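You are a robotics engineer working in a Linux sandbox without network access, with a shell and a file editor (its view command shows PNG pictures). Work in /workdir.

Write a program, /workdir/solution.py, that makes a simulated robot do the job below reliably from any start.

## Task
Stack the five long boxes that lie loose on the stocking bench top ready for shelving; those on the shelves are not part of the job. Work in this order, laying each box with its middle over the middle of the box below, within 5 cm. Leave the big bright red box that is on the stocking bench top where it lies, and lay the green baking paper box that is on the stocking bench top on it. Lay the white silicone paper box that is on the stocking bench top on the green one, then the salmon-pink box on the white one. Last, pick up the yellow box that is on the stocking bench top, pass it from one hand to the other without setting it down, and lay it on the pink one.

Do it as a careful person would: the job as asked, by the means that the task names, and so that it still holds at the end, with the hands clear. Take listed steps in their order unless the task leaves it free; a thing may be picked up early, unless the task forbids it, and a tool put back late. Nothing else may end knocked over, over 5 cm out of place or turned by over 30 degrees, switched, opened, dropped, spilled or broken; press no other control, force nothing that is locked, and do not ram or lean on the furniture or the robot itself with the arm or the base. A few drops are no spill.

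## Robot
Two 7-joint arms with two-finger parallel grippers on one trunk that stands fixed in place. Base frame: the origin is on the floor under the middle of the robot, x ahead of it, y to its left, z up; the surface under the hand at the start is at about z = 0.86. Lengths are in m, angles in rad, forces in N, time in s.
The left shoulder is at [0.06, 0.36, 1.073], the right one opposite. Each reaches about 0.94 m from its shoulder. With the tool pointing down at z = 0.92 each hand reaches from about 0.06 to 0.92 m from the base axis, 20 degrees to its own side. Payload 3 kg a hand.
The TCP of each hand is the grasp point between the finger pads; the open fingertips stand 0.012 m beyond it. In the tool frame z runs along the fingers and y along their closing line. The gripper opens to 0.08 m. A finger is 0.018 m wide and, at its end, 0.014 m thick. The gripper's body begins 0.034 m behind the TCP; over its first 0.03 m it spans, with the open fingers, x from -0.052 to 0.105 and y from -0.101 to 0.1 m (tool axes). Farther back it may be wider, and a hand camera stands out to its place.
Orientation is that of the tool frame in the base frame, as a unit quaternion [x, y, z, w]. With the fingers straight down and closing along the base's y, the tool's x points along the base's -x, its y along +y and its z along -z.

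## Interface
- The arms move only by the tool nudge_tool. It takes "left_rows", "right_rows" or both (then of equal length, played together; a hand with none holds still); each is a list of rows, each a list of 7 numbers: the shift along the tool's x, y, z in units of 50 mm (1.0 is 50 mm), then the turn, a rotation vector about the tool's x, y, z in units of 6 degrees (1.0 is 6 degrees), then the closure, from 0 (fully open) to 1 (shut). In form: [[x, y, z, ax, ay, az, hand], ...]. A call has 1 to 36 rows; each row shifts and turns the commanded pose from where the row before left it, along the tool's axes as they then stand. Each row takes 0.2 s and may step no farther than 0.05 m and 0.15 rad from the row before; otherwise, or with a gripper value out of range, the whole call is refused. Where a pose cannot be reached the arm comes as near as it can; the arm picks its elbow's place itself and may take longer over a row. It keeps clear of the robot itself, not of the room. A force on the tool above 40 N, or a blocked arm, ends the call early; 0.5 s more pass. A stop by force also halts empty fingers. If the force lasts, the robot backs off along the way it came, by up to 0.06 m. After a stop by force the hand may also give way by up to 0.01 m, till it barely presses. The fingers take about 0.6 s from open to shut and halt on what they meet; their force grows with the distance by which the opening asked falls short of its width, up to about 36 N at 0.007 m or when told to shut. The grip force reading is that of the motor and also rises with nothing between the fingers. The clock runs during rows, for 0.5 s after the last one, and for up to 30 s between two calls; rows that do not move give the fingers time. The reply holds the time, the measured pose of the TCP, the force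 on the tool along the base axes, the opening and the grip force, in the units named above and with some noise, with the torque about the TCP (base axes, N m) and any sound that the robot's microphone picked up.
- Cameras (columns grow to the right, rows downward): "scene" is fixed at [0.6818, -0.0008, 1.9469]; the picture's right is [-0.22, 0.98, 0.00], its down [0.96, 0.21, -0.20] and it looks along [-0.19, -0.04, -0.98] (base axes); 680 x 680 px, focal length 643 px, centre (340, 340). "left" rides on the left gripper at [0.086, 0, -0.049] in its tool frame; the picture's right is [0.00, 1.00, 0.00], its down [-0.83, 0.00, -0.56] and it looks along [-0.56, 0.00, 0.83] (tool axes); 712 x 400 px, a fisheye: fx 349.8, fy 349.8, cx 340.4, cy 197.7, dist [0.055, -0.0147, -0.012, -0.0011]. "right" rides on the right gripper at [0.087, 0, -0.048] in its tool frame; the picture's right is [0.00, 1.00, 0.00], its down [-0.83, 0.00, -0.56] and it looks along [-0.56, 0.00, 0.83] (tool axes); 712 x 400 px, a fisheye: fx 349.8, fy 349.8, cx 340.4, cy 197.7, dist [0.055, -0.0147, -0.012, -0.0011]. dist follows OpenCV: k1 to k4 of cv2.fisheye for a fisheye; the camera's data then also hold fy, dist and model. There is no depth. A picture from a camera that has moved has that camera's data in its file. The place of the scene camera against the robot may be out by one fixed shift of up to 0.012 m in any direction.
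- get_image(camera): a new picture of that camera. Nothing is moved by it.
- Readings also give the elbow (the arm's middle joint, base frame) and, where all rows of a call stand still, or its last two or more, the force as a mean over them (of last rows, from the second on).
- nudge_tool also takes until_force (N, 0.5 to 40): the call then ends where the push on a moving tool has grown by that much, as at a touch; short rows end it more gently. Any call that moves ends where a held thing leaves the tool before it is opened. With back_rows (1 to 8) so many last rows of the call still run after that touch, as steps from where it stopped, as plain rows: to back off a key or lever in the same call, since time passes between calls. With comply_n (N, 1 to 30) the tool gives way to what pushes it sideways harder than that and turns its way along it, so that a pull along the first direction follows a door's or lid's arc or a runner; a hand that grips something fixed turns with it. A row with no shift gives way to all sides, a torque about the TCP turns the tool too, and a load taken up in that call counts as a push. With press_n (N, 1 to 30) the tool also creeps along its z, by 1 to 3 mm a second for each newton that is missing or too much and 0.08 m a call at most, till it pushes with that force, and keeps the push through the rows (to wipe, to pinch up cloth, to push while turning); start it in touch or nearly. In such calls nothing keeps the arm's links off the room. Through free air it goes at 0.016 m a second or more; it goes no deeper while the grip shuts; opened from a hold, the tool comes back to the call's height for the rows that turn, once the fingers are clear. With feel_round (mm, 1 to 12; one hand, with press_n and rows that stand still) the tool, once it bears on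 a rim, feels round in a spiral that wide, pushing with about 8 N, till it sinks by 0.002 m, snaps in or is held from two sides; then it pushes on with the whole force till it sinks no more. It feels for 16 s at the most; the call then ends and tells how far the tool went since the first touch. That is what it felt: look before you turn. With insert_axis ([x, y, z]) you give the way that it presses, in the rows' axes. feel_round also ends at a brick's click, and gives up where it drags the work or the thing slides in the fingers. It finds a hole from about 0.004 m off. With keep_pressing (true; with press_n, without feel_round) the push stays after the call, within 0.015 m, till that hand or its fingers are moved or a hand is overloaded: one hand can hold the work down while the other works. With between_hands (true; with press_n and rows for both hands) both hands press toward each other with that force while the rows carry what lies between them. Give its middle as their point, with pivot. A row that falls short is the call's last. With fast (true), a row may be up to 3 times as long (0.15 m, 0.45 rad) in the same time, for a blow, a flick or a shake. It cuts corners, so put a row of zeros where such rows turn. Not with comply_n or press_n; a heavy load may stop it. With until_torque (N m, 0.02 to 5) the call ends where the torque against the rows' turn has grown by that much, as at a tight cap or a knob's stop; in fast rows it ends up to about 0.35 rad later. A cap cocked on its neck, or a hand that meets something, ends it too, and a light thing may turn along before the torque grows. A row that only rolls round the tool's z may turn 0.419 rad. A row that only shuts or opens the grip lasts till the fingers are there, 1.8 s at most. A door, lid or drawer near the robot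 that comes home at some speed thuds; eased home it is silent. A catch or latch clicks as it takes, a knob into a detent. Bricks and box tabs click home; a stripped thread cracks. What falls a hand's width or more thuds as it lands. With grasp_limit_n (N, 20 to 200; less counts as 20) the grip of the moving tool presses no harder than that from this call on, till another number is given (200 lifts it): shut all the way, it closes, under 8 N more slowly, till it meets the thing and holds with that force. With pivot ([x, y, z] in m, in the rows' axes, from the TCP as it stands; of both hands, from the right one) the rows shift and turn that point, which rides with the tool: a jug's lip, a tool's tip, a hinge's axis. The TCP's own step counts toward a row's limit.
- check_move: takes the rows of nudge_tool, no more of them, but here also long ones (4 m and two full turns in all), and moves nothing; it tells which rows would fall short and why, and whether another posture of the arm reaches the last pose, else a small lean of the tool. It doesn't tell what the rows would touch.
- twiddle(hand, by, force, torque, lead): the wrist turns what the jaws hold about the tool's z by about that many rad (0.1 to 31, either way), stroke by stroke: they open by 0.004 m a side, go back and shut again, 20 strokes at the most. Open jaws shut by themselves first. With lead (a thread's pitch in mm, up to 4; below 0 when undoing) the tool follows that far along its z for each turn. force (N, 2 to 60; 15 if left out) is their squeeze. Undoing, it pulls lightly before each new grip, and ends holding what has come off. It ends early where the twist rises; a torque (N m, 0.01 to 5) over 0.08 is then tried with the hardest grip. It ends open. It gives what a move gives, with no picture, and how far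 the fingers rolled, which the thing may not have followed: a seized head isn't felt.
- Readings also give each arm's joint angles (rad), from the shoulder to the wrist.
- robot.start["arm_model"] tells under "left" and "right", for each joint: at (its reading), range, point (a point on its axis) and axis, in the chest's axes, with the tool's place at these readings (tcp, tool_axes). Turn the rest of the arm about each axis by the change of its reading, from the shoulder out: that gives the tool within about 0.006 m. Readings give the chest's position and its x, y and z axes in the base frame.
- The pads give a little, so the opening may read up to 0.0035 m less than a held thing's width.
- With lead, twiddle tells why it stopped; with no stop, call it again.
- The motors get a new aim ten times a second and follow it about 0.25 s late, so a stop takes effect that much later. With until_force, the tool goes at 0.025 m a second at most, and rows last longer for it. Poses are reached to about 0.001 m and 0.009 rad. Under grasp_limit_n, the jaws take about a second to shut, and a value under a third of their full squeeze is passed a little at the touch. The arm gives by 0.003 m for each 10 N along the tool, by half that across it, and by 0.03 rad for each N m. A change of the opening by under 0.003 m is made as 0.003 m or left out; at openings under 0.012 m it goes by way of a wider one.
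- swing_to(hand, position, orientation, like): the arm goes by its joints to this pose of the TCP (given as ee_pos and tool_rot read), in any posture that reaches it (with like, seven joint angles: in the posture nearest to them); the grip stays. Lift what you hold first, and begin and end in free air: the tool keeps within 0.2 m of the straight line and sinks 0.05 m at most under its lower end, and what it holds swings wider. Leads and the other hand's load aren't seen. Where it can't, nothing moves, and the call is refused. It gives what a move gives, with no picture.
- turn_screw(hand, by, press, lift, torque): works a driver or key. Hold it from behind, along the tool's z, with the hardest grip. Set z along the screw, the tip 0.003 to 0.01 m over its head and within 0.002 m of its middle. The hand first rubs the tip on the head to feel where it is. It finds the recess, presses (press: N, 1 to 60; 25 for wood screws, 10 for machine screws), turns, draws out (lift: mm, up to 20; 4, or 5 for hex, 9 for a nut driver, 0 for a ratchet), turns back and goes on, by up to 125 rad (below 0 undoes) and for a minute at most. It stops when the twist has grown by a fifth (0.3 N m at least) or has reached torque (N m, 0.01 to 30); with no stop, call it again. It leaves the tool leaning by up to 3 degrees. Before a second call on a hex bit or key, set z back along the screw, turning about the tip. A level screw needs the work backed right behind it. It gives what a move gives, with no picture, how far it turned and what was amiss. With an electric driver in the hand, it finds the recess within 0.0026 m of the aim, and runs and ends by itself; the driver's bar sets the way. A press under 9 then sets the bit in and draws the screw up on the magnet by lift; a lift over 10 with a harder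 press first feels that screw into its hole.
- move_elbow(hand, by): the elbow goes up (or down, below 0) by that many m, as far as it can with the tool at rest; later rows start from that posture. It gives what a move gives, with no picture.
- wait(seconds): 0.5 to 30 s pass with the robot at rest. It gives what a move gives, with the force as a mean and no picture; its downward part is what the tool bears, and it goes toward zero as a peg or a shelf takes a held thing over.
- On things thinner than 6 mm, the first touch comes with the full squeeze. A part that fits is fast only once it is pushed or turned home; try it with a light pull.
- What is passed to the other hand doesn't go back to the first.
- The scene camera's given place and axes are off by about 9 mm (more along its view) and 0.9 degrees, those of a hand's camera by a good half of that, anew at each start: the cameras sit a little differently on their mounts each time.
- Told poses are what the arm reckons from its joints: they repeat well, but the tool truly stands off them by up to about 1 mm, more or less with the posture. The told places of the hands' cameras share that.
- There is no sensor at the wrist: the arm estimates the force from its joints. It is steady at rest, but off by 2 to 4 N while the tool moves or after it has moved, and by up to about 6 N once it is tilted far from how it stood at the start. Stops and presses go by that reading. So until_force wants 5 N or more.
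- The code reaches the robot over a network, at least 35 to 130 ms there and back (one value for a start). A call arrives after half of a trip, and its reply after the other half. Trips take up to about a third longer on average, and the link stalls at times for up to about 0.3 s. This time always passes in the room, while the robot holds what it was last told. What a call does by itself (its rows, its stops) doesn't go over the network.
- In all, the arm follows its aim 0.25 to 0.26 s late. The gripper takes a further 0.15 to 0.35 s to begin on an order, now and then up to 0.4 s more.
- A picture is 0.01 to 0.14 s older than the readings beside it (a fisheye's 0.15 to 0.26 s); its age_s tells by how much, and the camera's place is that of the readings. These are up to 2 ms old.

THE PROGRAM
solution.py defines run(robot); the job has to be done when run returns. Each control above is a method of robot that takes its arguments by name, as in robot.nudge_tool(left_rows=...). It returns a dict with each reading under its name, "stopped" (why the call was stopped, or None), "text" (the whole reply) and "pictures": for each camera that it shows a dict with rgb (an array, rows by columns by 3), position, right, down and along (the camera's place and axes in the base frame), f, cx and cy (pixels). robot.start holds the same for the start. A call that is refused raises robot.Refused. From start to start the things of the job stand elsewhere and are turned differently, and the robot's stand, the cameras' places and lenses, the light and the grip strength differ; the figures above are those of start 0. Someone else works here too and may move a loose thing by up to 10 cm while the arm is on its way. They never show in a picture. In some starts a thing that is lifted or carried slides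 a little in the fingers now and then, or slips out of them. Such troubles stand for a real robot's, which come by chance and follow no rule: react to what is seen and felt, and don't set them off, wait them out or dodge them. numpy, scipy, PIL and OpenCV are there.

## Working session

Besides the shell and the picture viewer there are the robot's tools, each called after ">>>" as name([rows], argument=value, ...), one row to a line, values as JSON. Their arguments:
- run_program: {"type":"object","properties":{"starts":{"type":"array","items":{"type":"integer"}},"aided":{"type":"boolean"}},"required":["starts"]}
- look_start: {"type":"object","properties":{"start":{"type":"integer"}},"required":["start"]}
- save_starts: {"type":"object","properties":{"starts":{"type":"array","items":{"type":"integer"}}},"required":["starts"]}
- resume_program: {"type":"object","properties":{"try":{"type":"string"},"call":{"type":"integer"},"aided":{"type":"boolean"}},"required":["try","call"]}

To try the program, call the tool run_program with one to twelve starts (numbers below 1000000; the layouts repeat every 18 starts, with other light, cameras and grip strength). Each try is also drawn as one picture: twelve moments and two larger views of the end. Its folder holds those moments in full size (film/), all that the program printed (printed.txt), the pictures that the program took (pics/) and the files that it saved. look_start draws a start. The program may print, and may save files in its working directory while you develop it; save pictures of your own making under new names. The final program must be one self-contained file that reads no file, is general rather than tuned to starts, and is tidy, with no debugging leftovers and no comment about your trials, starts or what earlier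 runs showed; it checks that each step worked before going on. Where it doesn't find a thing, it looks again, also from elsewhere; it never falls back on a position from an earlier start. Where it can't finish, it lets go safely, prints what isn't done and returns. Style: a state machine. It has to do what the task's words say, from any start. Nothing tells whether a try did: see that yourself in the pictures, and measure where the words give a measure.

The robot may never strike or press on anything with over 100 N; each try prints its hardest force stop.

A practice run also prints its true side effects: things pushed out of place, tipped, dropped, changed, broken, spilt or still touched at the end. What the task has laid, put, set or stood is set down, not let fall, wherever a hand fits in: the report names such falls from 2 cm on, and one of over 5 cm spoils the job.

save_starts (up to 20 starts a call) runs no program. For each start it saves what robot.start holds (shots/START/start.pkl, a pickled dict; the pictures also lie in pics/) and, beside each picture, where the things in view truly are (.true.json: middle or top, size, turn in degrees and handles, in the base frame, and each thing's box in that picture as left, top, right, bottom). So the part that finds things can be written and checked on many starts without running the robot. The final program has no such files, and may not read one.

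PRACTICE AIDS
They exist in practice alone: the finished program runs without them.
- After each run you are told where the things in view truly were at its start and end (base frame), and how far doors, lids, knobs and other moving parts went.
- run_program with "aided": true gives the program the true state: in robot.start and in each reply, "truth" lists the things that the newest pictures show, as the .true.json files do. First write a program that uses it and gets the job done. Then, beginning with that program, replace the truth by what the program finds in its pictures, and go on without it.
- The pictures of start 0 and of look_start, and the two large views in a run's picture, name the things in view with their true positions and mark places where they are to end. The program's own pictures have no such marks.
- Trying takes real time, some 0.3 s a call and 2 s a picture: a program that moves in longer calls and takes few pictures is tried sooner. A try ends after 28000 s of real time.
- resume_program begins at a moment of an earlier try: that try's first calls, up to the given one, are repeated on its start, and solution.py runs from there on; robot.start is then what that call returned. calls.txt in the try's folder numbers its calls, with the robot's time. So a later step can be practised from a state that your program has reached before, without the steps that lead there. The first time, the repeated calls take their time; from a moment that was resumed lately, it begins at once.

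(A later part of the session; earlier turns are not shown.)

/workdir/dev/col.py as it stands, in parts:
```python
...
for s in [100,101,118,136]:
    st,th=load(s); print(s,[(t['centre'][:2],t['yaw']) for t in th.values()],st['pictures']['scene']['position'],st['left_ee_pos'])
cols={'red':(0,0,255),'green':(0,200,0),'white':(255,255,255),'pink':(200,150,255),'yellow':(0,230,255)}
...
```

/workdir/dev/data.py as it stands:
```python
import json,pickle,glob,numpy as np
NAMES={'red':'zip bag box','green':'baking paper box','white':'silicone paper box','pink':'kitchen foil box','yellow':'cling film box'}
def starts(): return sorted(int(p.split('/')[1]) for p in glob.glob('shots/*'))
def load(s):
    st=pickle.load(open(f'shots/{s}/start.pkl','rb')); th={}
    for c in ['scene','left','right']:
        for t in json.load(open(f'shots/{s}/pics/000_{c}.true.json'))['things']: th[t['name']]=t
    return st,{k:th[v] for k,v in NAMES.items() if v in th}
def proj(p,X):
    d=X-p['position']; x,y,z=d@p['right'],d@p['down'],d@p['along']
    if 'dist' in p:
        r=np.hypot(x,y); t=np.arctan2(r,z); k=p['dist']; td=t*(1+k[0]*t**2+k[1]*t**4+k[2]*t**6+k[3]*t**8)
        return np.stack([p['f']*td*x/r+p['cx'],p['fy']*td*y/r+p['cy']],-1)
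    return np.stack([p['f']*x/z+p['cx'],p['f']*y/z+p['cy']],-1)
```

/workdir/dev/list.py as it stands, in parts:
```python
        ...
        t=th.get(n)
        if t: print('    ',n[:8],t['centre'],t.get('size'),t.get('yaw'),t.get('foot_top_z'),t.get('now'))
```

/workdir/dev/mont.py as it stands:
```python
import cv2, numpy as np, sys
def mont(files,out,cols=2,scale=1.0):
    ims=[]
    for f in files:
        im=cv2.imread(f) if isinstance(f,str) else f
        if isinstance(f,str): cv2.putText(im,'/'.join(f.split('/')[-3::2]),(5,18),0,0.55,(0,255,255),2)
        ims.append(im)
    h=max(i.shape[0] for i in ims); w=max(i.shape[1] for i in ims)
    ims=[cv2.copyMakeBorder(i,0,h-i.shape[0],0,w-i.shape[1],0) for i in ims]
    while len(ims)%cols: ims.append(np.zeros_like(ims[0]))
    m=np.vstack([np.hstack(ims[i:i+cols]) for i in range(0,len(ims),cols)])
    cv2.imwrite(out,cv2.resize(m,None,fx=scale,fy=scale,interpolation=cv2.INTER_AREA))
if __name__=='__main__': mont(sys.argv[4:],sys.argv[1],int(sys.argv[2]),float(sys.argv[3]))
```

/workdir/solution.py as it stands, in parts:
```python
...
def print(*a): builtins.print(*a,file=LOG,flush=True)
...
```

```bash
cd /workdir; cut -c1-240 runs/007_start0/log.txt | grep -v "0.5  0.3\|-0.15"; P=runs/007_start0/pics; ls $P | grep png | tr '\n' ' '; python3 - <<'E'
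import cv2,glob,sys; sys.path.insert(0,'dev')
from mont import mont
P='runs/007_start0/pics/'
l=sorted(glob.glob(P+'*left.png'))[-1]; s=sorted(glob.glob(P+'*scene.png'))
mont([cv2.imread(l)]+[cv2.resize(cv2.imread(f)[200:440,200:627],(712,400)) for f in s[1:]],'dev/a.png',2)
E
```

```text
move left [0.5 0.3 1.2] err [ 0.4 -0.2 -0.4] 0.11 None F [0.8, -0.3, -0.2] T [-0.08, 0.02, -0.09] w 0.0801 0.1 q [0.34, -0.375, -0.171, 2.128, -0.063, 1.382, -1.381] t 5.6
move left [0.5 0.3 1.2] err [ 0.6 -0.4  0.2] 0.3 None F [0.9, -1.1, 1.2] T [-0.09, 0.09, 0.13] w 0.0801 0.1 q [0.332, -0.375, -0.164, 2.128, -0.063, 1.381, -1.375] t 11.9
move right [ 0.5  -0.05  1.05] err [-0.9 -0.1 -0.2] 0.36 None F [-0.2, -1.0, -0.9] T [0.02, -0.07, -0.01] w 0.0801 0.1 q [0.363, -0.007, 0.253, 2.133, -0.003, 1.018, -0.958] t 16.4
move left [0.5  0.1  1.05] err [-1.2  0.6  0. ] 0.49 None F [0.0, -1.2, 1.2] T [0.0, -0.19, 0.03] w 0.0801 0.1 q [0.475, -0.086, 0.058, 2.224, 0.005, 1.009, -1.045] t 18.7
move right [0.5  0.03 1.05] err [  0.1 -33.7  -0.6] 0.0 None F [0.0, -1.9, 0.5] T [0.25, -0.14, -0.05] w 0.0801 0.0 q [2.503, -0.405, -1.705, 2.012, -0.45, 1.114, -0.576] t 24.2
weigh right [0.3, -2.0, 0.5] [0.29, -0.13, -0.04] 0.0801 0.1
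weigh left [-0.6, 1.4, 1.2] [-0.25, -0.12, 0.11] 0.0801 0.0
move right [ 0.5  -0.05  1.05] err [-0.2  0.9  0.5] 0.28 None F [0.9, 0.0, -1.3] T [0.05, 0.04, 0.02] w 0.0801 0.1 q [2.149, -0.429, -1.456, 2.159, -0.426, 1.012, -0.658] t 28.5
move left [0.5  0.1  1.05] err [ 0.9 -0.3  0. ] 0.25 None F [0.0, 0.8, -0.1] T [-0.2, -0.1, 0.0] w 0.0801 0.0 q [0.471, -0.105, 0.038, 2.26, 0.101, 0.942, -1.117] t 29.3
move right [0.5  0.03 1.05] err [  0.  -25.4  -0.2] 0.03 stopped in row 14 (right hand): the force on the tool changed by as much as was asked (hand on the other arm); the commanded pose now lies on the row's line, as far along as the tool 
weigh right [0.7, -1.4, -1.7] [0.2, -0.01, 0.12] 0.0801 0.0
weigh left [1.0, 1.1, 0.3] [-0.02, 0.0, -0.05] 0.0801 0.1
move right [ 0.5  -0.05  1.05] err [-0.6  0.6  0.6] 0.36 None F [-0.3, 0.2, -0.6] T [-0.12, 0.09, 0.02] w 0.0801 0.0 q [2.171, -0.641, -1.435, 2.164, -0.625, 1.059, -0.525] t 37.5
move right [0.5  0.03 1.05] err [  0.5 -19.   -0.4] 0.18 stopped in row 14 (right hand): the force on the tool changed by as much as was asked (hand on the other arm); the commanded pose now lies on the row's line, as far along as the tool 
weigh right [-1.1, -0.6, -0.6] [0.08, -0.11, -0.13] 0.0801 0.0
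weigh left [1.0, 0.6, 0.1] [-0.1, -0.01, 0.14] 0.0801 0.2
000_left.png 000_right.png 000_scene.png 006_left.png 017_scene.png 024_scene.png 031_scene.png 
```

View /workdir/dev/a.png

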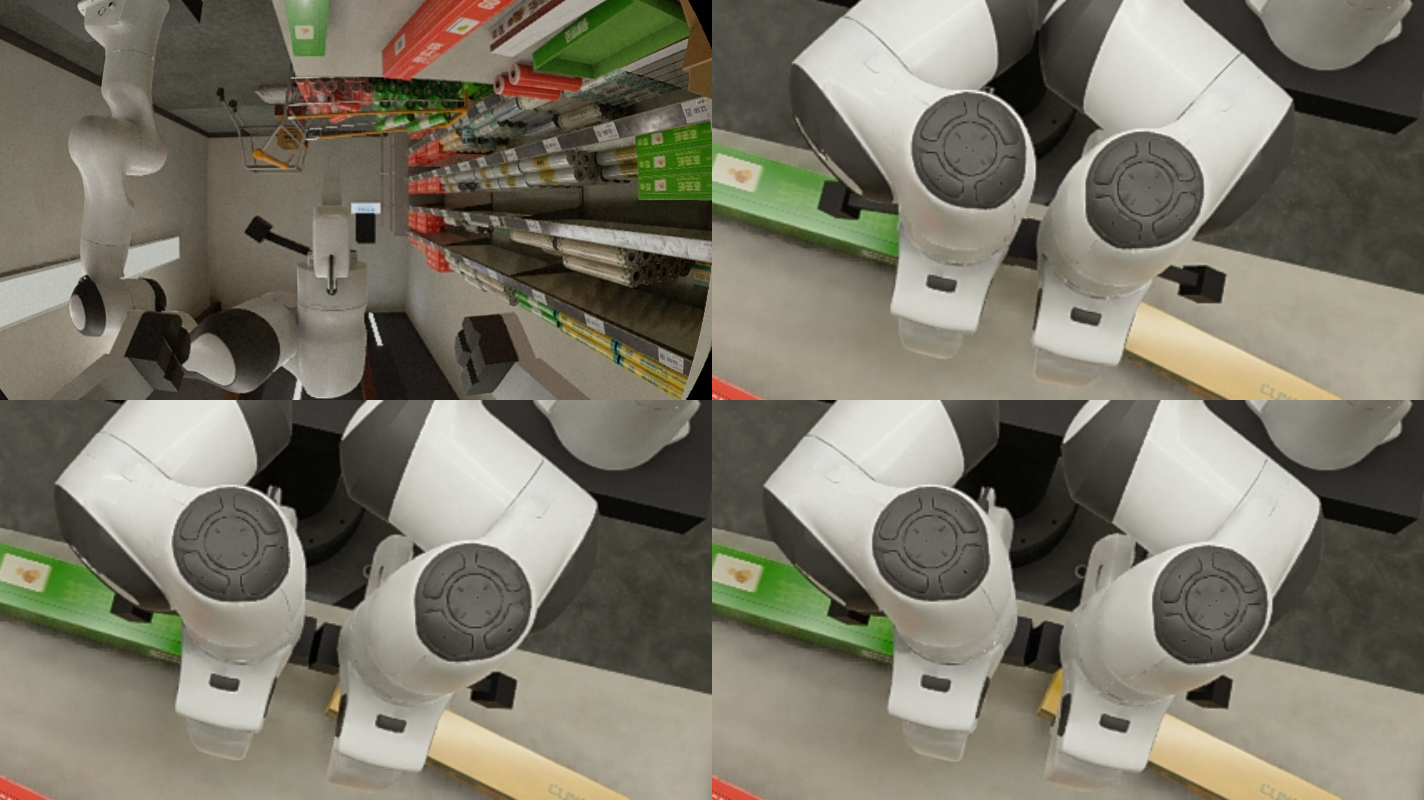

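```bash
cd /workdir; mkdir -p src; cat > src/a_head.py <<'E'
"""Stack five long boxes on the stocking bench with a two-armed robot.

The boxes are found by fitting their known shapes to the pictures. A state machine moves one
box at a time, checks each step, and plans the next one from what it sees.
"""
from dataclasses import dataclass, replace
from enum import Enum, auto
from itertools import product

import cv2
import numpy as np
from scipy.spatial.transform import Rotation

BENCH_Z = 0.86
ORDER = ("red", "green", "white", "pink", "yellow")
SIZES = {  # length, and side of the square end
    "red": (0.370, 0.062),
    "green": (0.360, 0.058),
    "white": (0.345, 0.050),
    "pink": (0.320, 0.055),
    "yellow": (0.315, 0.050),
}
HANDS = {"right": -1, "left": 1}  # the sign of y on the hand's own side
UP = np.array([0.0, 0.0, 1.0])
DEG = np.pi / 180


# ---------------------------------------------------------------- geometry

def turn(vector):
    return Rotation.from_rotvec(vector).as_matrix()


def wrap(angle, period=2 * np.pi):
    return (angle + period / 2) % period - period / 2


def ramp(value, zero, one):
    return np.clip((value - zero) / (one - zero), 0.0, 1.0)


def grid(*ranges):
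    """All combinations of the given coordinates, one to a row."""
    return np.stack(np.meshgrid(*ranges, indexing="ij"), -1).reshape(-1, len(ranges))


@dataclass(frozen=True, eq=False)
class Box:
    """A box's middle and its axes: along it, across it and up."""
    name: str
    centre: np.ndarray
    axes: np.ndarray

    @classmethod
    def flat(cls, name, xy, yaw, foot=BENCH_Z):
        return cls(name, np.array([xy[0], xy[1], foot + SIZES[name][1] / 2]), turn(yaw * UP))

    @property
    def half(self):
        length, side = SIZES[self.name]
        return np.array([length, side, side]) / 2

    @property
    def yaw(self):
        return np.arctan2(self.axes[1, 0], self.axes[0, 0])

    @property
    def slope(self):
        return np.arccos(min(1.0, self.axes[2, 2]))

    @property
    def top(self):
        return self.centre[2] + self.half[2]

    @property
    def foot(self):
        return self.centre[2] - self.half[2]

    def world(self, points):
        return self.centre + points @ self.axes.T

    def local(self, points):
        return (points - self.centre) @ self.axes

    def corners(self):
        return self.world(grid([-1, 1], [-1, 1], [-1, 1]) * self.half)

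    def underside(self):
        return self.world(grid(np.linspace(-1, 1, 13), [-1, 0, 1], [-1]) * self.half)

    def shifted(self, step):
        """The box moved by a shift and a rotation vector, both in its own axes."""
        return Box(self.name, self.world(np.asarray(step[:3])), self.axes @ turn(step[3:]))

    def beside(self, points):
        """How far the points lie outside the box's outline, seen from above."""
        offset = points[..., :2] - self.centre[:2]
        along = np.array([np.cos(self.yaw), np.sin(self.yaw)])
        over = np.abs(np.stack([offset @ along, offset @ [-along[1], along[0]]], -1)) - self.half[:2]
        return np.linalg.norm(np.maximum(over, 0), axis=-1) + np.minimum(over.max(-1), 0)

    def top_at(self, points):
        """The height of the top face at the points, seen from above."""
        along = np.clip(self.local(points)[..., 0], -self.half[0], self.half[0])
        return self.top + along * self.axes[2, 0]

    def hides(self, eye, points, margin):
        """Which of the points the box, grown by the margin, hides from the eye."""
        start = self.local(eye)
        rays = self.local(points) - start + 1e-9
        low, high = (-self.half - margin - start) / rays, (self.half + margin - start) / rays
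        enter, leave = np.minimum(low, high).max(-1), np.maximum(low, high).min(-1)
        return (enter < leave) & (enter < 1) & (leave > 0)
E
cat > src/b_vision.py <<'E'


# ---------------------------------------------------------------- seeing

# How far a box may be from its guess: along, across, up, roll, pitch, yaw. Zero holds it fixed.
LYING = np.array([0.02, 0.02, 0.0, 0.0, 0.0, 5 * DEG])
ANYHOW = np.array([0.02, 0.02, 0.02, 0.0, 5 * DEG, 5 * DEG])
HELD = np.array([0.02, 0.002, 0.01, 0.0, 5 * DEG, 1 * DEG])
# How far a camera may be from its told place and axes.
SCENE_MOUNT = np.array([0.012, 0.012, 0.018, 0.9 * DEG, 0.9 * DEG, 0.9 * DEG])
HAND_MOUNT = np.array([0.004, 0.004, 0.006, 0.5 * DEG, 0.5 * DEG, 0.5 * DEG])
# The mix of red, green and blue in which a box's outline stands out.
EDGE_MIX = {"red": (1, -1, 0), "green": (-0.5, 1, -0.5), "white": (-0.3, 0, 1.3),
            "pink": (1, -1, 0), "yellow": (0.3, 0.7, -1)}


def sample(image, pixels):
    """The image's values at pixel coordinates, which come in an array of any shape."""
    flat = pixels.reshape(-1, 2).astype(np.float32) - 0.5
    padded = np.zeros((-(-max(len(flat), 1) // 1000) * 1000, 2), np.float32)
    padded[:len(flat)] = flat
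    values = cv2.remap(image, padded.reshape(-1, 1000, 2), None, cv2.INTER_LINEAR,
                       borderMode=cv2.BORDER_REPLICATE)
    values = values.reshape(-1, *image.shape[2:])[:len(flat)]
    return values.reshape(*pixels.shape[:-1], *image.shape[2:])


class Camera:
    """What is learnt about a camera: its error of place and axes, and the bench's colour in it."""

    def __init__(self, name):
        self.slack = SCENE_MOUNT if name == "scene" else HAND_MOUNT
        self.error = np.zeros(6)
        self.bench = None


class View:
    """One picture, with the balls that stand for the robot's parts as they were at the time."""

    def __init__(self, camera, picture, balls):
        self.camera, self.lens, self.balls = camera, picture, balls
        self.told_axes = np.column_stack([picture["right"], picture["down"], picture["along"]])
        rgb = np.asarray(picture["rgb"], np.float32)
        self.size = np.array(rgb.shape[1::-1])
        smooth = cv2.GaussianBlur(rgb, (0, 0), 1.2)
        self._learn_bench(smooth)
        self.rgb = cv2.GaussianBlur(rgb, (0, 0), 0.7) / camera.bench
        self.tone = np.log((smooth + 8) / (camera.bench + 8))

    def _learn_bench(self, image):
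        """Take the commonest pale colour in the bench's plane as the bench's own."""
        points = grid(np.arange(0.45, 0.87, 0.012), np.arange(-0.55, 0.5, 0.012), [BENCH_Z])
        colours = sample(image, self.project(points[self.shows(points)]))
        pale = colours[(colours.min(1) > 0.65 * colours.max(1)) & (colours.max(1) > 90)]
        if len(pale) > 150 and len(pale) > 0.35 * len(colours):
            self.camera.bench = np.median(pale, 0)
        elif self.camera.bench is None:
            self.camera.bench = np.percentile(image.reshape(-1, 3), 70, axis=0)

    def frame(self):
        error = self.camera.error
        return self.lens["position"] + self.told_axes @ error[:3], self.told_axes @ turn(error[3:])

    def project(self, points):
        eye, axes = self.frame()
        rays = (points - eye) @ axes
        lens = self.lens
        if lens.get("model") == "fisheye":
            radius = np.hypot(rays[..., 0], rays[..., 1]) + 1e-12
            angle = np.minimum(np.arctan2(radius, rays[..., 2]), 1.3)
            scale = angle * np.polyval([*lens["dist"][::-1], 1], angle ** 2) / radius
        else:
            scale = 1 / np.maximum(rays[..., 2], 1e-6)
        focal = [lens["f"], lens.get("fy", lens["f"])]
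        return rays[..., :2] * scale[..., None] * focal + [lens["cx"], lens["cy"]]

    def shows(self, points, boxes=()):
        """Which of the points are in the picture, hidden neither by the robot nor by the boxes."""
        eye, axes = self.frame()
        pixels = self.project(points)
        far = np.linalg.norm(points - eye, axis=-1)
        rays = (points - eye) / far[..., None]
        seen = ((pixels > 3) & (pixels < self.size - 3)).all(-1) & (rays @ axes[:, 2] > 0.5)
        for *centre, radius in self.balls:
            depth = rays @ (centre - eye)
            off = np.sum((centre - eye) ** 2) - depth ** 2
            seen &= ~((off < radius ** 2) & (depth > 0) & (depth - radius < far))
        for box in boxes:
            seen &= ~box.hides(eye, points, 0.004)
        return seen

    def likeness(self, name, points):
        """How much the picture at the points looks like that box, or like the bench: 0 to 1."""
        red, green, blue = np.moveaxis(sample(self.tone, self.project(points)), -1, 0)
        warm, lemon = red - green, green - blue
        hue, strength = np.arctan2(lemon, warm) / DEG, np.hypot(warm, lemon)
        if name == "red":
            return ramp(warm, 0.15, 0.65) * ramp(hue, 32, 22)
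        if name == "pink":
            return ramp(warm, 0.08, 0.2) * ramp(warm, 0.85, 0.6) * ramp(red, -0.35, -0.15)
        if name == "green":
            return ramp(-warm, 0.05, 0.16) * ramp(lemon, 0.0, 0.08)
        if name == "yellow":
            return ramp(lemon, 0.04, 0.16) * ramp(np.abs(hue - 80), 24, 16) * ramp(red, -0.45, -0.25)
        if name == "white":
            return ramp(blue, 0.0, 0.18) * ramp(blue - red, 0.01, 0.06) * ramp(strength, 0.25, 0.17)
        return ramp(strength, 0.13, 0.08) * ramp(green, -0.5, -0.35) * ramp(blue - red, 0.07, 0.04)


def search(view, guess, radius, swing, others=()):
    """The best match for a box at the guess's height, within a radius and a turn of the guess.

    Returns the box and a score: the share of its top face that shows its colour, less what
    speaks against it.
    """
    cell = 0.004 if radius < 0.3 else 0.005
    pad = int(0.24 / cell)
    steps = np.arange(-int(radius / cell) - pad, int(radius / cell) + pad + 1) * cell
    points = grid(guess.centre[0] + steps, guess.centre[1] + steps, [guess.top])
    seen = view.shows(points, others)
    like = np.zeros(len(points), np.float32)
    like[seen] = view.likeness(guess.name, points[seen])
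    shape = (len(steps), len(steps))
    like, seen = like.reshape(shape), seen.reshape(shape).astype(np.float32)
    eye = view.frame()[0]

    def patch(corners):
        mask = np.zeros((2 * pad + 1, 2 * pad + 1), np.uint8)
        pixels = ((corners[:, :2] - guess.centre[:2]) / cell + pad)[:, ::-1]
        cv2.fillConvexPoly(mask, cv2.convexHull(np.int32(pixels * 16)), 1, shift=4)
        return mask

    best, best_score = guess, -np.inf
    for spin in np.linspace(-swing, swing, 2 * int(swing / (3 * DEG)) + 1) if swing else [0.0]:
        box = Box.flat(guess.name, guess.centre, guess.yaw + spin, guess.foot)
        corners = box.corners()
        outline = patch(eye + (corners - eye) * ((eye[2] - box.top) / (eye[2] - corners[:, 2:])))
        face = cv2.erode(patch(corners), np.ones((2, 2), np.uint8)).astype(np.float32)
        ring = cv2.dilate(outline, np.ones((11, 11), np.uint8)) - cv2.dilate(outline, np.ones((3, 3), np.uint8))
        score = (cv2.matchTemplate(like, face / 0.7 - 2.0 * np.float32(ring), cv2.TM_CCORR)
                 - cv2.matchTemplate(seen, face * 0.3 / 0.7, cv2.TM_CCORR)) / face.sum()
        row, column = np.unravel_index(score.argmax(), score.shape)
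        if score[row, column] > best_score:
            best_score = score[row, column]
            best = replace(box, centre=box.centre + [steps[row + pad], steps[column + pad], 0])
    return best, float(best_score)


@dataclass
class Outline:
    """Points of a box's edges (in its own axes) and where one view shows them."""
    view: View
    name: str
    points: np.ndarray
    pixels: np.ndarray
    normals: np.ndarray
    sought: int

    def misfit(self, box):
        return np.sum((self.view.project(box.world(self.points)) - self.pixels) * self.normals, -1)


def edge_points(view, box, others):
    """Points on the box's visible outline, their pixels, outward normals and pixels per metre.

    The white box's sides are as grey as the bench, so the rim of its top face stands in.
    """
    half = box.half
    eye = box.local(view.frame()[0])
    points, tangents, outwards = [], [], []
    for (along, first, second), a, b in product(((0, 1, 2), (1, 0, 2), (2, 0, 1)), (-1, 1), (-1, 1)):
        faces = a * eye[first] > half[first], b * eye[second] > half[second]
        on_top = second == 2 and b == 1
        if not ((on_top and faces[1]) if box.name == "white" else faces[0] != faces[1]):
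            continue
        edge = np.zeros((int(half[along] / 0.0035), 3))
        edge[:, along] = np.linspace(-1, 1, len(edge)) * (half[along] - 0.007)
        edge[:, first], edge[:, second] = a * half[first], b * half[second]
        outward = a * np.eye(3)[first] if faces[1] else b * np.eye(3)[second]
        points += list(edge)
        tangents += [np.eye(3)[along]] * len(edge)
        outwards += [outward] * len(edge)
    points, tangents, outwards = (np.reshape(rows, (-1, 3)) for rows in (points, tangents, outwards))
    seen = view.shows(box.world(points), others)
    points, tangents, outwards = points[seen], tangents[seen], outwards[seen]
    pixels = view.project(box.world(points))
    tangent = view.project(box.world(points + 1e-4 * tangents)) - pixels
    normals = tangent[:, ::-1] * [1, -1] / np.linalg.norm(tangent, axis=1, keepdims=True)
    outward = view.project(box.world(points + 1e-4 * outwards)) - pixels
    normals *= np.sign(np.sum(normals * outward, 1))[:, None]
    scale = view.lens["f"] / np.linalg.norm(points - eye, axis=1)
    return points, pixels, normals, scale


def trace(view, box, reach, others=()):
    """Look for the box's outline in the view, up to `reach` metres from where it should be."""
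    points, pixels, normals, scale = edge_points(view, box, others)
    step = np.clip(reach * scale / 12, 0.25, 4.0)
    offsets = np.arange(-13, 14) * step[:, None]
    spread = np.maximum(step, 1.0)[:, None, None]
    image = view.rgb @ np.float32(EDGE_MIX[box.name])
    centres = pixels[:, None] + offsets[..., None] * normals[:, None]
    drop = np.zeros(offsets.shape)
    for sideways, depth in product((-1.5, 0, 1.5), (0.7, 1.7)):
        line = centres + sideways * (normals[:, ::-1] * [1, -1])[:, None]
        across = depth * spread * normals[:, None]
        drop += (sample(image, line - across) - sample(image, line + across)) / 6
    rows, peak = np.arange(len(points)), drop[:, 1:-1].argmax(1) + 1
    before, at, after = drop[rows, peak - 1], drop[rows, peak], drop[rows, peak + 1]
    shift = offsets[rows, peak] + step * (after - before) / np.maximum(4 * at - 2 * before - 2 * after, 1e-6)
    found = (at > 0.05) & (at >= before) & (at >= after)
    pixels = pixels + shift[:, None] * normals
    return Outline(view, box.name, points[found], pixels[found], normals[found], len(points))


def adjust(guesses, outlines, slack, cameras=(), start=None, tolerance=1.0):
    """The boxes that fit the outlines best; the given cameras' errors are fitted with them."""
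    names = list(guesses)
    sigma = np.concatenate([slack] * len(names) + [camera.slack for camera in cameras])

    def unpack(x):
        parts = (x * sigma).reshape(-1, 6)
        for camera, error in zip(cameras, parts[len(names):]):
            camera.error = error
        return {name: guesses[name].shifted(part) for name, part in zip(names, parts)}

    def misfits(x):
        boxes = unpack(x)
        return np.concatenate([outline.misfit(boxes[outline.name]) for outline in outlines])

    x = np.zeros(len(sigma)) if start is None else start
    for widening in (16, 8, 4, 2, 1, 1) if start is None else (2, 1, 1):
        misfit = misfits(x)
        slopes = np.zeros((len(misfit), len(x)))
        for i in np.flatnonzero(sigma):
            slopes[:, i] = (misfits(x + 1e-3 * np.eye(len(x))[i]) - misfit) / 1e-3
        weights = 0.3 / (1 + (misfit / (tolerance * widening)) ** 2) / tolerance ** 2
        x = x - np.linalg.solve(slopes.T * weights @ slopes + np.eye(len(x)), slopes.T * weights @ misfit + x)
    return unpack(x), x


@dataclass
class Fit:
    """A box fitted to pictures, and how well they bear it out."""
    box: Box
    outlines: list
    support: float  # the share of the outline that was found where the box puts it
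    count: int      # how many points that is
    ends: int       # how many of them lie on the box's ends


def fit(guess, views, slack, others=(), reaches=(0.010, 0.005, 0.003)):
    """Fit a box to its outline in the views, starting from a guess."""
    box, x = guess, np.zeros(6)
    for reach in reaches:
        outlines = [trace(view, box, reach, others) for view in views]
        boxes, x = adjust({guess.name: guess}, outlines, slack, start=x, tolerance=reach / 0.003)
        box = boxes[guess.name]
    count = ends = 0
    for outline in outlines:
        distance = np.linalg.norm(box.world(outline.points) - outline.view.frame()[0], axis=1)
        good = np.abs(outline.misfit(box)) < 1.0 + 0.0008 * outline.view.lens["f"] / distance
        count += int(good.sum())
        ends += int(np.sum(good & (np.abs(outline.points[:, 0]) > box.half[0] - 1e-6)))
    return Fit(box, outlines, count / max(1, sum(outline.sought for outline in outlines)), count, ends)
E
cat > src/c_body.py <<'E'


# ---------------------------------------------------------------- the robot's body

def tool_pose(readings, hand):
    return np.array(readings[f"{hand}_ee_pos"]), Rotation.from_quat(readings[f"{hand}_tool_rot"]).as_matrix()


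def joint_frames(model, readings, hand):
    """A point on each joint's axis, and the axis, in the base frame."""
    axes, origin = np.array(readings["chest axes"]).T, np.array(readings["chest position"])
    frames = []
    for angle, rest, point, axis in zip(readings[f"{hand}_joint angles"], model["at"], model["point"], model["axis"]):
        frames.append((origin + axes @ point, axes @ axis))
        axes = axes @ turn((angle - rest) * np.array(axis))
        origin = frames[-1][0] - axes @ point
    return frames


def robot_balls(models, readings, camera):
    """Balls (x, y, z, radius) that cover the parts of the robot that the camera may see."""
    balls = []

    def limb(start, end, radius):
        count = int(np.linalg.norm(end - start) / (0.6 * radius)) + 2
        balls.extend([*centre, radius] for centre in np.linspace(start, end, count))

    for hand in HANDS:
        tcp, axes = tool_pose(readings, hand)
        finger = readings[f"{hand}_gripper_width"] / 2 + 0.008
        for side in (-1, 1):
            limb(tcp + axes @ [0, side * finger, 0.003], tcp + axes @ [0, side * (finger + 0.01), -0.035], 0.016)
        if hand == camera:
            continue
        limb(tcp + axes @ [0, -0.08, -0.065], tcp + axes @ [0, 0.08, -0.065], 0.048)
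        limb(tcp + axes @ [-0.035, 0, -0.05], tcp + axes @ [0.095, 0, -0.055], 0.03)
        limb(tcp + axes @ [0, 0, -0.11], tcp + axes @ [0, 0, -0.26], 0.065)
        limb(tcp + axes @ [0, 0, -0.13], tcp + axes @ [0, HANDS[hand] * 0.06, -0.13], 0.05)
        frames = joint_frames(models[hand], readings, hand)
        shoulder, elbow, (wrist, hinge) = frames[0][0], frames[3][0], frames[5]
        bulge = -HANDS[hand] * 0.075 * hinge
        limb(shoulder, elbow, 0.10)
        limb(elbow, (elbow + wrist) / 2, 0.09)
        limb((elbow + wrist) / 2 + bulge / 2, wrist + bulge, 0.075)
        limb(wrist + bulge, wrist, 0.07)
        limb(wrist, tcp + axes @ [0, 0, -0.21], 0.07)
    return np.array(balls)
E
cat > dev/t_scene.py <<'E'
import sys,time; sys.path.insert(0,'dev')
from data import *; from mont import mont
exec(''.join(open(f'src/{f}.py').read() for f in ['a_head','b_vision','c_body']))
def tbox(n,t): return Box.flat(n,t['centre'],t['yaw']*DEG,t['foot_top_z'][0])
def draw(view,fits,mask=True):
    im=np.ascontiguousarray(view.lens['rgb'][...,::-1]).copy()
    if mask:
        P=grid(np.arange(0,1.3,.01),np.arange(-1,1,.01),[0.9]); s=view.shows(P)
        for u in view.project(P[~s]): cv2.circle(im,tuple(np.int32(np.clip(u,-9,9999)).tolist()),1,(255,0,0),-1)
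    for f in fits:
        for o in f.outlines:
            if o.view is view:
                for u,m in zip(o.pixels,o.misfit(f.box)): cv2.circle(im,tuple(np.int32((u-.5)*16).tolist()),16,(255,0,255) if abs(m)<1.2 else (0,0,0),-1,shift=4)
    return im
if __name__=='__main__':
  ims=[]; E=[]
  for s in [int(a) for a in sys.argv[1:]] or starts():
    st,th=load(s); t0=time.time()
    v=View(Camera('scene'),st['pictures']['scene'],robot_balls(st['arm_model'],st,'scene'))
    found=[]; fits=[]; line=''
    for n in ['red','green','yellow','pink','white']:
        b,sc=search(v,Box.flat(n,(0.6,-0.08),0),0.62,90*DEG,found)
        f=fit(b,[v],LYING,found); fits.append(f); 
        tb=tbox(n,th[n]); vis=v.shows(tb.underside()+[0,0,.05]).mean()
        e=np.linalg.norm(f.box.centre-tb.centre)
        if sc>0.2: found.append(f.box)
        line+=f" |{n[0]} v{vis:.1f} s{sc:.2f} q{f.support:.2f} e{e*1000:.0f}"+('!!' if e>0.05 else '')
        E.append((ORDER.index(n),vis,sc,f.support,e))
    if '!!' in line or sys.argv[1:]: print(s,line,round(time.time()-t0,1))
    ims.append(draw(v,fits))
  E=np.array(E)
  for i,n in enumerate(ORDER):
      m=(E[:,0]==i)&(E[:,1]>0.9); print(n,m.sum(),'score',np.percentile(E[m,2],[0,10,50]).round(2),'support',np.percentile(E[m,3],[0,10,50]).round(2),'err',np.percentile(E[m,4],[50,100]).round(3))
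  mont(ims[:6],'dev/a.png',3,0.9)
E
time python3 dev/t_scene.py
```

```text
1  |r v1.0 s0.70 q0.89 e24 |g v0.7 s0.58 q0.78 e23 |y v0.6 s0.79 q0.94 e20 |p v0.3 s0.29 q0.43 e615!! |w v1.0 s0.92 q1.00 e25 1.1
2  |r v1.0 s0.31 q0.99 e16 |g v1.0 s0.89 q0.90 e17 |y v1.0 s0.99 q0.53 e19 |p v1.0 s0.45 q0.41 e203!! |w v1.0 s0.92 q1.00 e17 1.1
7  |r v1.0 s0.09 q0.85 e546!! |g v1.0 s0.90 q0.83 e10 |y v0.5 s0.50 q0.71 e6 |p v1.0 s0.50 q0.41 e407!! |w v1.0 s0.94 q1.00 e8 1.2
8  |r v1.0 s0.69 q0.93 e5 |g v0.9 s0.84 q0.76 e7 |y v0.0 s0.45 q0.10 e679!! |p v1.0 s0.90 q0.94 e13 |w v1.0 s0.99 q0.79 e9 1.2
9  |r v0.6 s0.29 q1.00 e22 |g v0.5 s0.31 q0.01 e534!! |y v0.7 s0.74 q1.00 e27 |p v1.0 s0.92 q0.88 e28 |w v1.0 s0.92 q1.00 e26 1.1
14  |r v1.0 s0.66 q1.00 e16 |g v1.0 s0.82 q0.69 e13 |y v0.6 s0.45 q0.00 e526!! |p v1.0 s0.90 q1.00 e14 |w v1.0 s0.97 q1.00 e17 1.1
16  |r v0.8 s0.47 q1.00 e26 |g v0.6 s0.54 q0.85 e72!! |y v0.4 s0.43 q1.00 e26 |p v1.0 s0.90 q1.00 e25 |w v1.0 s0.94 q1.00 e24 1.0
100  |r v0.9 s0.31 q0.97 e20 |g v0.8 s0.66 q0.93 e21 |y v0.4 s0.30 q0.08 e617!! |p v1.0 s0.91 q0.75 e21 |w v1.0 s0.99 q0.94 e13 1.1
102  |r v1.0 s0.62 q0.95 e8 |g v0.4 s0.54 q0.25 e473!! |y v1.0 s0.76 q0.92 e4 |p v1.0 s0.90 q1.00 e8 |w v1.0 s0.97 q1.00 e12 1.2
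106  |r v0.8 s0.18 q0.31 e572!! |g v0.8 s0.75 q0.90 e12 |y v0.4 s0.57 q0.46 e601!! |p v1.0 s0.87 q0.97 e7 |w v1.0 s0.97 q0.94 e18 1.1
107  |r v1.0 s0.73 q0.69 e29 |g v0.9 s0.86 q0.86 e28 |y v0.2 s0.03 q0.76 e366!! |p v0.8 s0.88 q0.93 e34 |w v1.0 s0.97 q0.94 e33 1.4
110  |r v1.0 s0.32 q0.99 e18 |g v1.0 s0.83 q0.99 e17 |y v0.7 s0.74 q0.99 e10 |p v1.0 s0.29 q0.34 e217!! |w v1.0 s0.94 q1.00 e19 1.2
112  |r v1.0 s0.67 q0.95 e23 |g v1.0 s0.91 q0.42 e28 |y v0.3 s0.50 q0.49 e665!! |p v1.0 s0.90 q1.00 e27 |w v1.0 s0.89 q1.00 e26 1.4
113  |r v1.0 s0.46 q0.99 e10 |g v0.4 s0.47 q0.10 e600!! |y v0.7 s0.74 q0.84 e15 |p v1.0 s0.91 q0.81 e15 |w v1.0 s0.99 q0.99 e12 1.4
115  |r v0.9 s0.67 q0.67 e8 |g v0.7 s0.72 q1.00 e8 |y v0.0 s0.08 q0.18 e391!! |p v0.7 s0.63 q0.92 e6 |w v1.0 s0.96 q0.89 e8 1.5
116  |r v1.0 s0.65 q0.95 e13 |g v0.8 s0.81 q0.94 e17 |y v0.3 s0.57 q0.09 e654!! |p v1.0 s0.90 q1.00 e11 |w v1.0 s0.98 q1.00 e11 1.1
119  |r v0.7 s0.48 q1.00 e5 |g v0.8 s0.61 q0.87 e8 |y v0.2 s0.35 q0.03 e602!! |p v1.0 s0.92 q0.94 e3 |w v0.8 s0.76 q1.00 e4 1.1
122  |r v1.0 s0.17 q0.78 e18 |g v1.0 s0.92 q0.94 e20 |y v1.0 s0.53 q0.95 e15 |p v1.0 s0.64 q0.76 e505!! |w v1.0 s0.94 q0.94 e19 1.1
123  |r v1.0 s0.73 q0.94 e4 |g v0.5 s0.44 q0.88 e7 |y v0.1 s0.36 q0.46 e651!! |p v0.9 s0.86 q0.71 e10 |w v1.0 s0.94 q0.94 e7 1.3
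125  |r v1.0 s0.72 q0.86 e18 |g v0.7 s0.66 q0.53 e7 |y v0.4 s0.66 q0.40 e588!! |p v1.0 s0.92 q1.00 e13 |w v1.0 s0.98 q0.96 e16 1.4
126  |r v1.0 s0.70 q0.93 e13 |g v1.0 s0.91 q0.87 e15 |y v0.2 s0.32 q0.46 e631!! |p v1.0 s0.90 q0.94 e8 |w v1.0 s0.97 q0.94 e9 1.1
127  |r v0.8 s0.58 q0.99 e15 |g v1.0 s0.92 q0.60 e15 |y v0.0 s0.16 q0.17 e502!! |p v0.4 s0.38 q1.00 e11 |w v0.9 s0.89 q1.00 e15 1.4
129  |r v0.7 s0.47 q1.00 e52!! |g v0.7 s0.61 q0.74 e46 |y v0.9 s0.90 q1.00 e43 |p v0.6 s0.48 q0.51 e221!! |w v0.8 s0.90 q0.88 e56!! 1.2
131  |r v1.0 s0.26 q0.30 e825!! |g v1.0 s0.90 q0.88 e7 |y v1.0 s0.85 q0.93 e12 |p v1.0 s0.49 q0.42 e355!! |w v1.0 s0.99 q0.94 e6 1.3
134  |r v1.0 s0.16 q0.71 e23 |g v0.8 s0.74 q0.97 e29 |y v0.9 s0.94 q0.91 e34 |p v1.0 s0.66 q0.61 e304!! |w v1.0 s0.97 q0.88 e17 1.5
135  |r v0.8 s0.62 q0.77 e3 |g v0.3 s0.28 q0.33 e630!! |y v0.2 s0.25 q0.29 e425!! |p v0.5 s0.36 q1.00 e9 |w v1.0 s0.92 q1.00 e5 1.2
139  |r v1.0 s0.29 q0.21 e536!! |g v1.0 s0.93 q1.00 e16 |y v1.0 s0.87 q0.94 e14 |p v1.0 s0.40 q0.53 e353!! |w v1.0 s0.96 q1.00 e13 2.0
red 42 score [0.09 0.26 0.65] support [0.21 0.61 0.94] err [0.016 0.825]
green 20 score [0.68 0.82 0.89] support [0.42 0.6  0.89] err [0.015 0.028]
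white 56 score [0.89 0.91 0.95] support [0.79 0.94 0.99] err [0.015 0.042]
pink 45 score [0.13 0.47 0.9 ] support [0.34 0.56 0.94] err [0.015 0.505]
yellow 13 score [0.53 0.78 0.96] support [0.53 0.87 0.94] err [0.014 0.043]
real	1m17.959s
user	1m50.626s
sys	0m1.044s
```

```bash
cd /workdir; python3 dev/t_scene.py 7 122 131 134 139 129; cat > dev/col2.py <<'E'
import sys; sys.path.insert(0,'dev')
from t_scene import *
R=[]
for s in starts():
    st,th=load(s)
    v=View(Camera('scene'),st['pictures']['scene'],robot_balls(st['arm_model'],st,'scene'))
    row=[s]
    for n in ['red','pink']:
        b,sc=search(v,tbox('pink',th[n]),0.05,3*DEG); b=fit(Box.flat(n,b.centre,b.yaw),[v],LYING).box
        P=b.world(grid(np.linspace(-.95,.95,80),np.linspace(-.8,.8,12),[1])*b.half); P=P[v.shows(P)]
        t=sample(v.tone,v.project(P)); w=t[:,0]-t[:,1]; l=t[:,1]-t[:,2]
        row+=[len(P),*np.percentile(w,[50,90]),np.mean((l>0.05+0.35*w)&(w>0.08)),np.percentile(l-0.2*w,80)]
    R.append(row)
R=np.array(R); np.set_printoptions(precision=2,suppress=True,linewidth=150)
R=R[(R[:,1]>600)&(R[:,6]>600)]
print(R[np.argsort(R[:,2])[:10]]); print(np.percentile(R,[0,50,100],axis=0))
E
python3 dev/col2.py
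```

```text
7  |r v1.0 s0.09 q0.85 e546!! |g v1.0 s0.90 q0.83 e10 |y v0.5 s0.50 q0.71 e6 |p v1.0 s0.50 q0.41 e407!! |w v1.0 s0.94 q1.00 e8 1.4
122  |r v1.0 s0.17 q0.78 e18 |g v1.0 s0.92 q0.94 e20 |y v1.0 s0.53 q0.95 e15 |p v1.0 s0.64 q0.76 e505!! |w v1.0 s0.94 q0.94 e19 1.1
131  |r v1.0 s0.26 q0.30 e825!! |g v1.0 s0.90 q0.88 e7 |y v1.0 s0.85 q0.93 e12 |p v1.0 s0.49 q0.42 e355!! |w v1.0 s0.99 q0.94 e6 1.8
134  |r v1.0 s0.16 q0.71 e23 |g v0.8 s0.74 q0.97 e29 |y v0.9 s0.94 q0.91 e34 |p v1.0 s0.66 q0.61 e304!! |w v1.0 s0.97 q0.88 e17 1.1
139  |r v1.0 s0.29 q0.21 e536!! |g v1.0 s0.93 q1.00 e16 |y v1.0 s0.87 q0.94 e14 |p v1.0 s0.40 q0.53 e353!! |w v1.0 s0.96 q1.00 e13 2.0
129  |r v0.7 s0.47 q1.00 e52!! |g v0.7 s0.61 q0.74 e46 |y v0.9 s0.90 q1.00 e43 |p v0.6 s0.48 q0.51 e221!! |w v0.8 s0.90 q0.88 e56!! 1.4
red 5 score [0.09 0.12 0.17] support [0.21 0.24 0.71] err [0.536 0.825]
green 4 score [0.9  0.9  0.91] support [0.83 0.84 0.91] err [0.013 0.02 ]
white 5 score [0.94 0.94 0.96] support [0.88 0.9  0.94] err [0.013 0.019]
pink 5 score [0.4  0.44 0.5 ] support [0.41 0.41 0.53] err [0.355 0.505]
yellow 5 score [0.53 0.66 0.87] support [0.91 0.92 0.94] err [0.015 0.043]
[[139.   960.     0.16   0.38   0.    -0.08 960.     0.08   0.18   0.01  -0.  ]
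 [131.   960.     0.22   0.36   0.01  -0.08 960.     0.11   0.24   0.03   0.01]
 [  7.   960.     0.26   0.55   0.    -0.05 960.     0.14   0.21   0.09   0.02]
 [134.   960.     0.31   0.52   0.    -0.07 960.     0.1    0.19   0.05   0.01]
 [ 10.   960.     0.31   0.85   0.    -0.02 960.     0.36   0.4    0.27   0.16]
 [100.   950.     0.32   0.81   0.    -0.05 960.     0.4    0.43   0.29   0.2 ]
 [122.   960.     0.33   0.52   0.    -0.08 960.     0.13   0.25   0.08   0.02]
 [ 17.   960.     0.34   0.53   0.    -0.06 839.     0.22   0.41   0.18   0.1 ]
 [106.   846.     0.34   0.52   0.    -0.06 960.     0.27   0.37   0.15   0.07]
 [136.   960.     0.35   0.85   0.    -0.03 960.     0.11   0.21   0.03   0.  ]]
[[  0.   606.     0.16   0.36   0.    -0.08 604.     0.08   0.18   0.    -0.01]
 [111.   960.     0.56   0.89   0.    -0.03 960.     0.29   0.37   0.19   0.09]
 [139.   960.     0.8    1.17   0.04   0.1  960.     0.44   0.47   0.31   0.25]]
```

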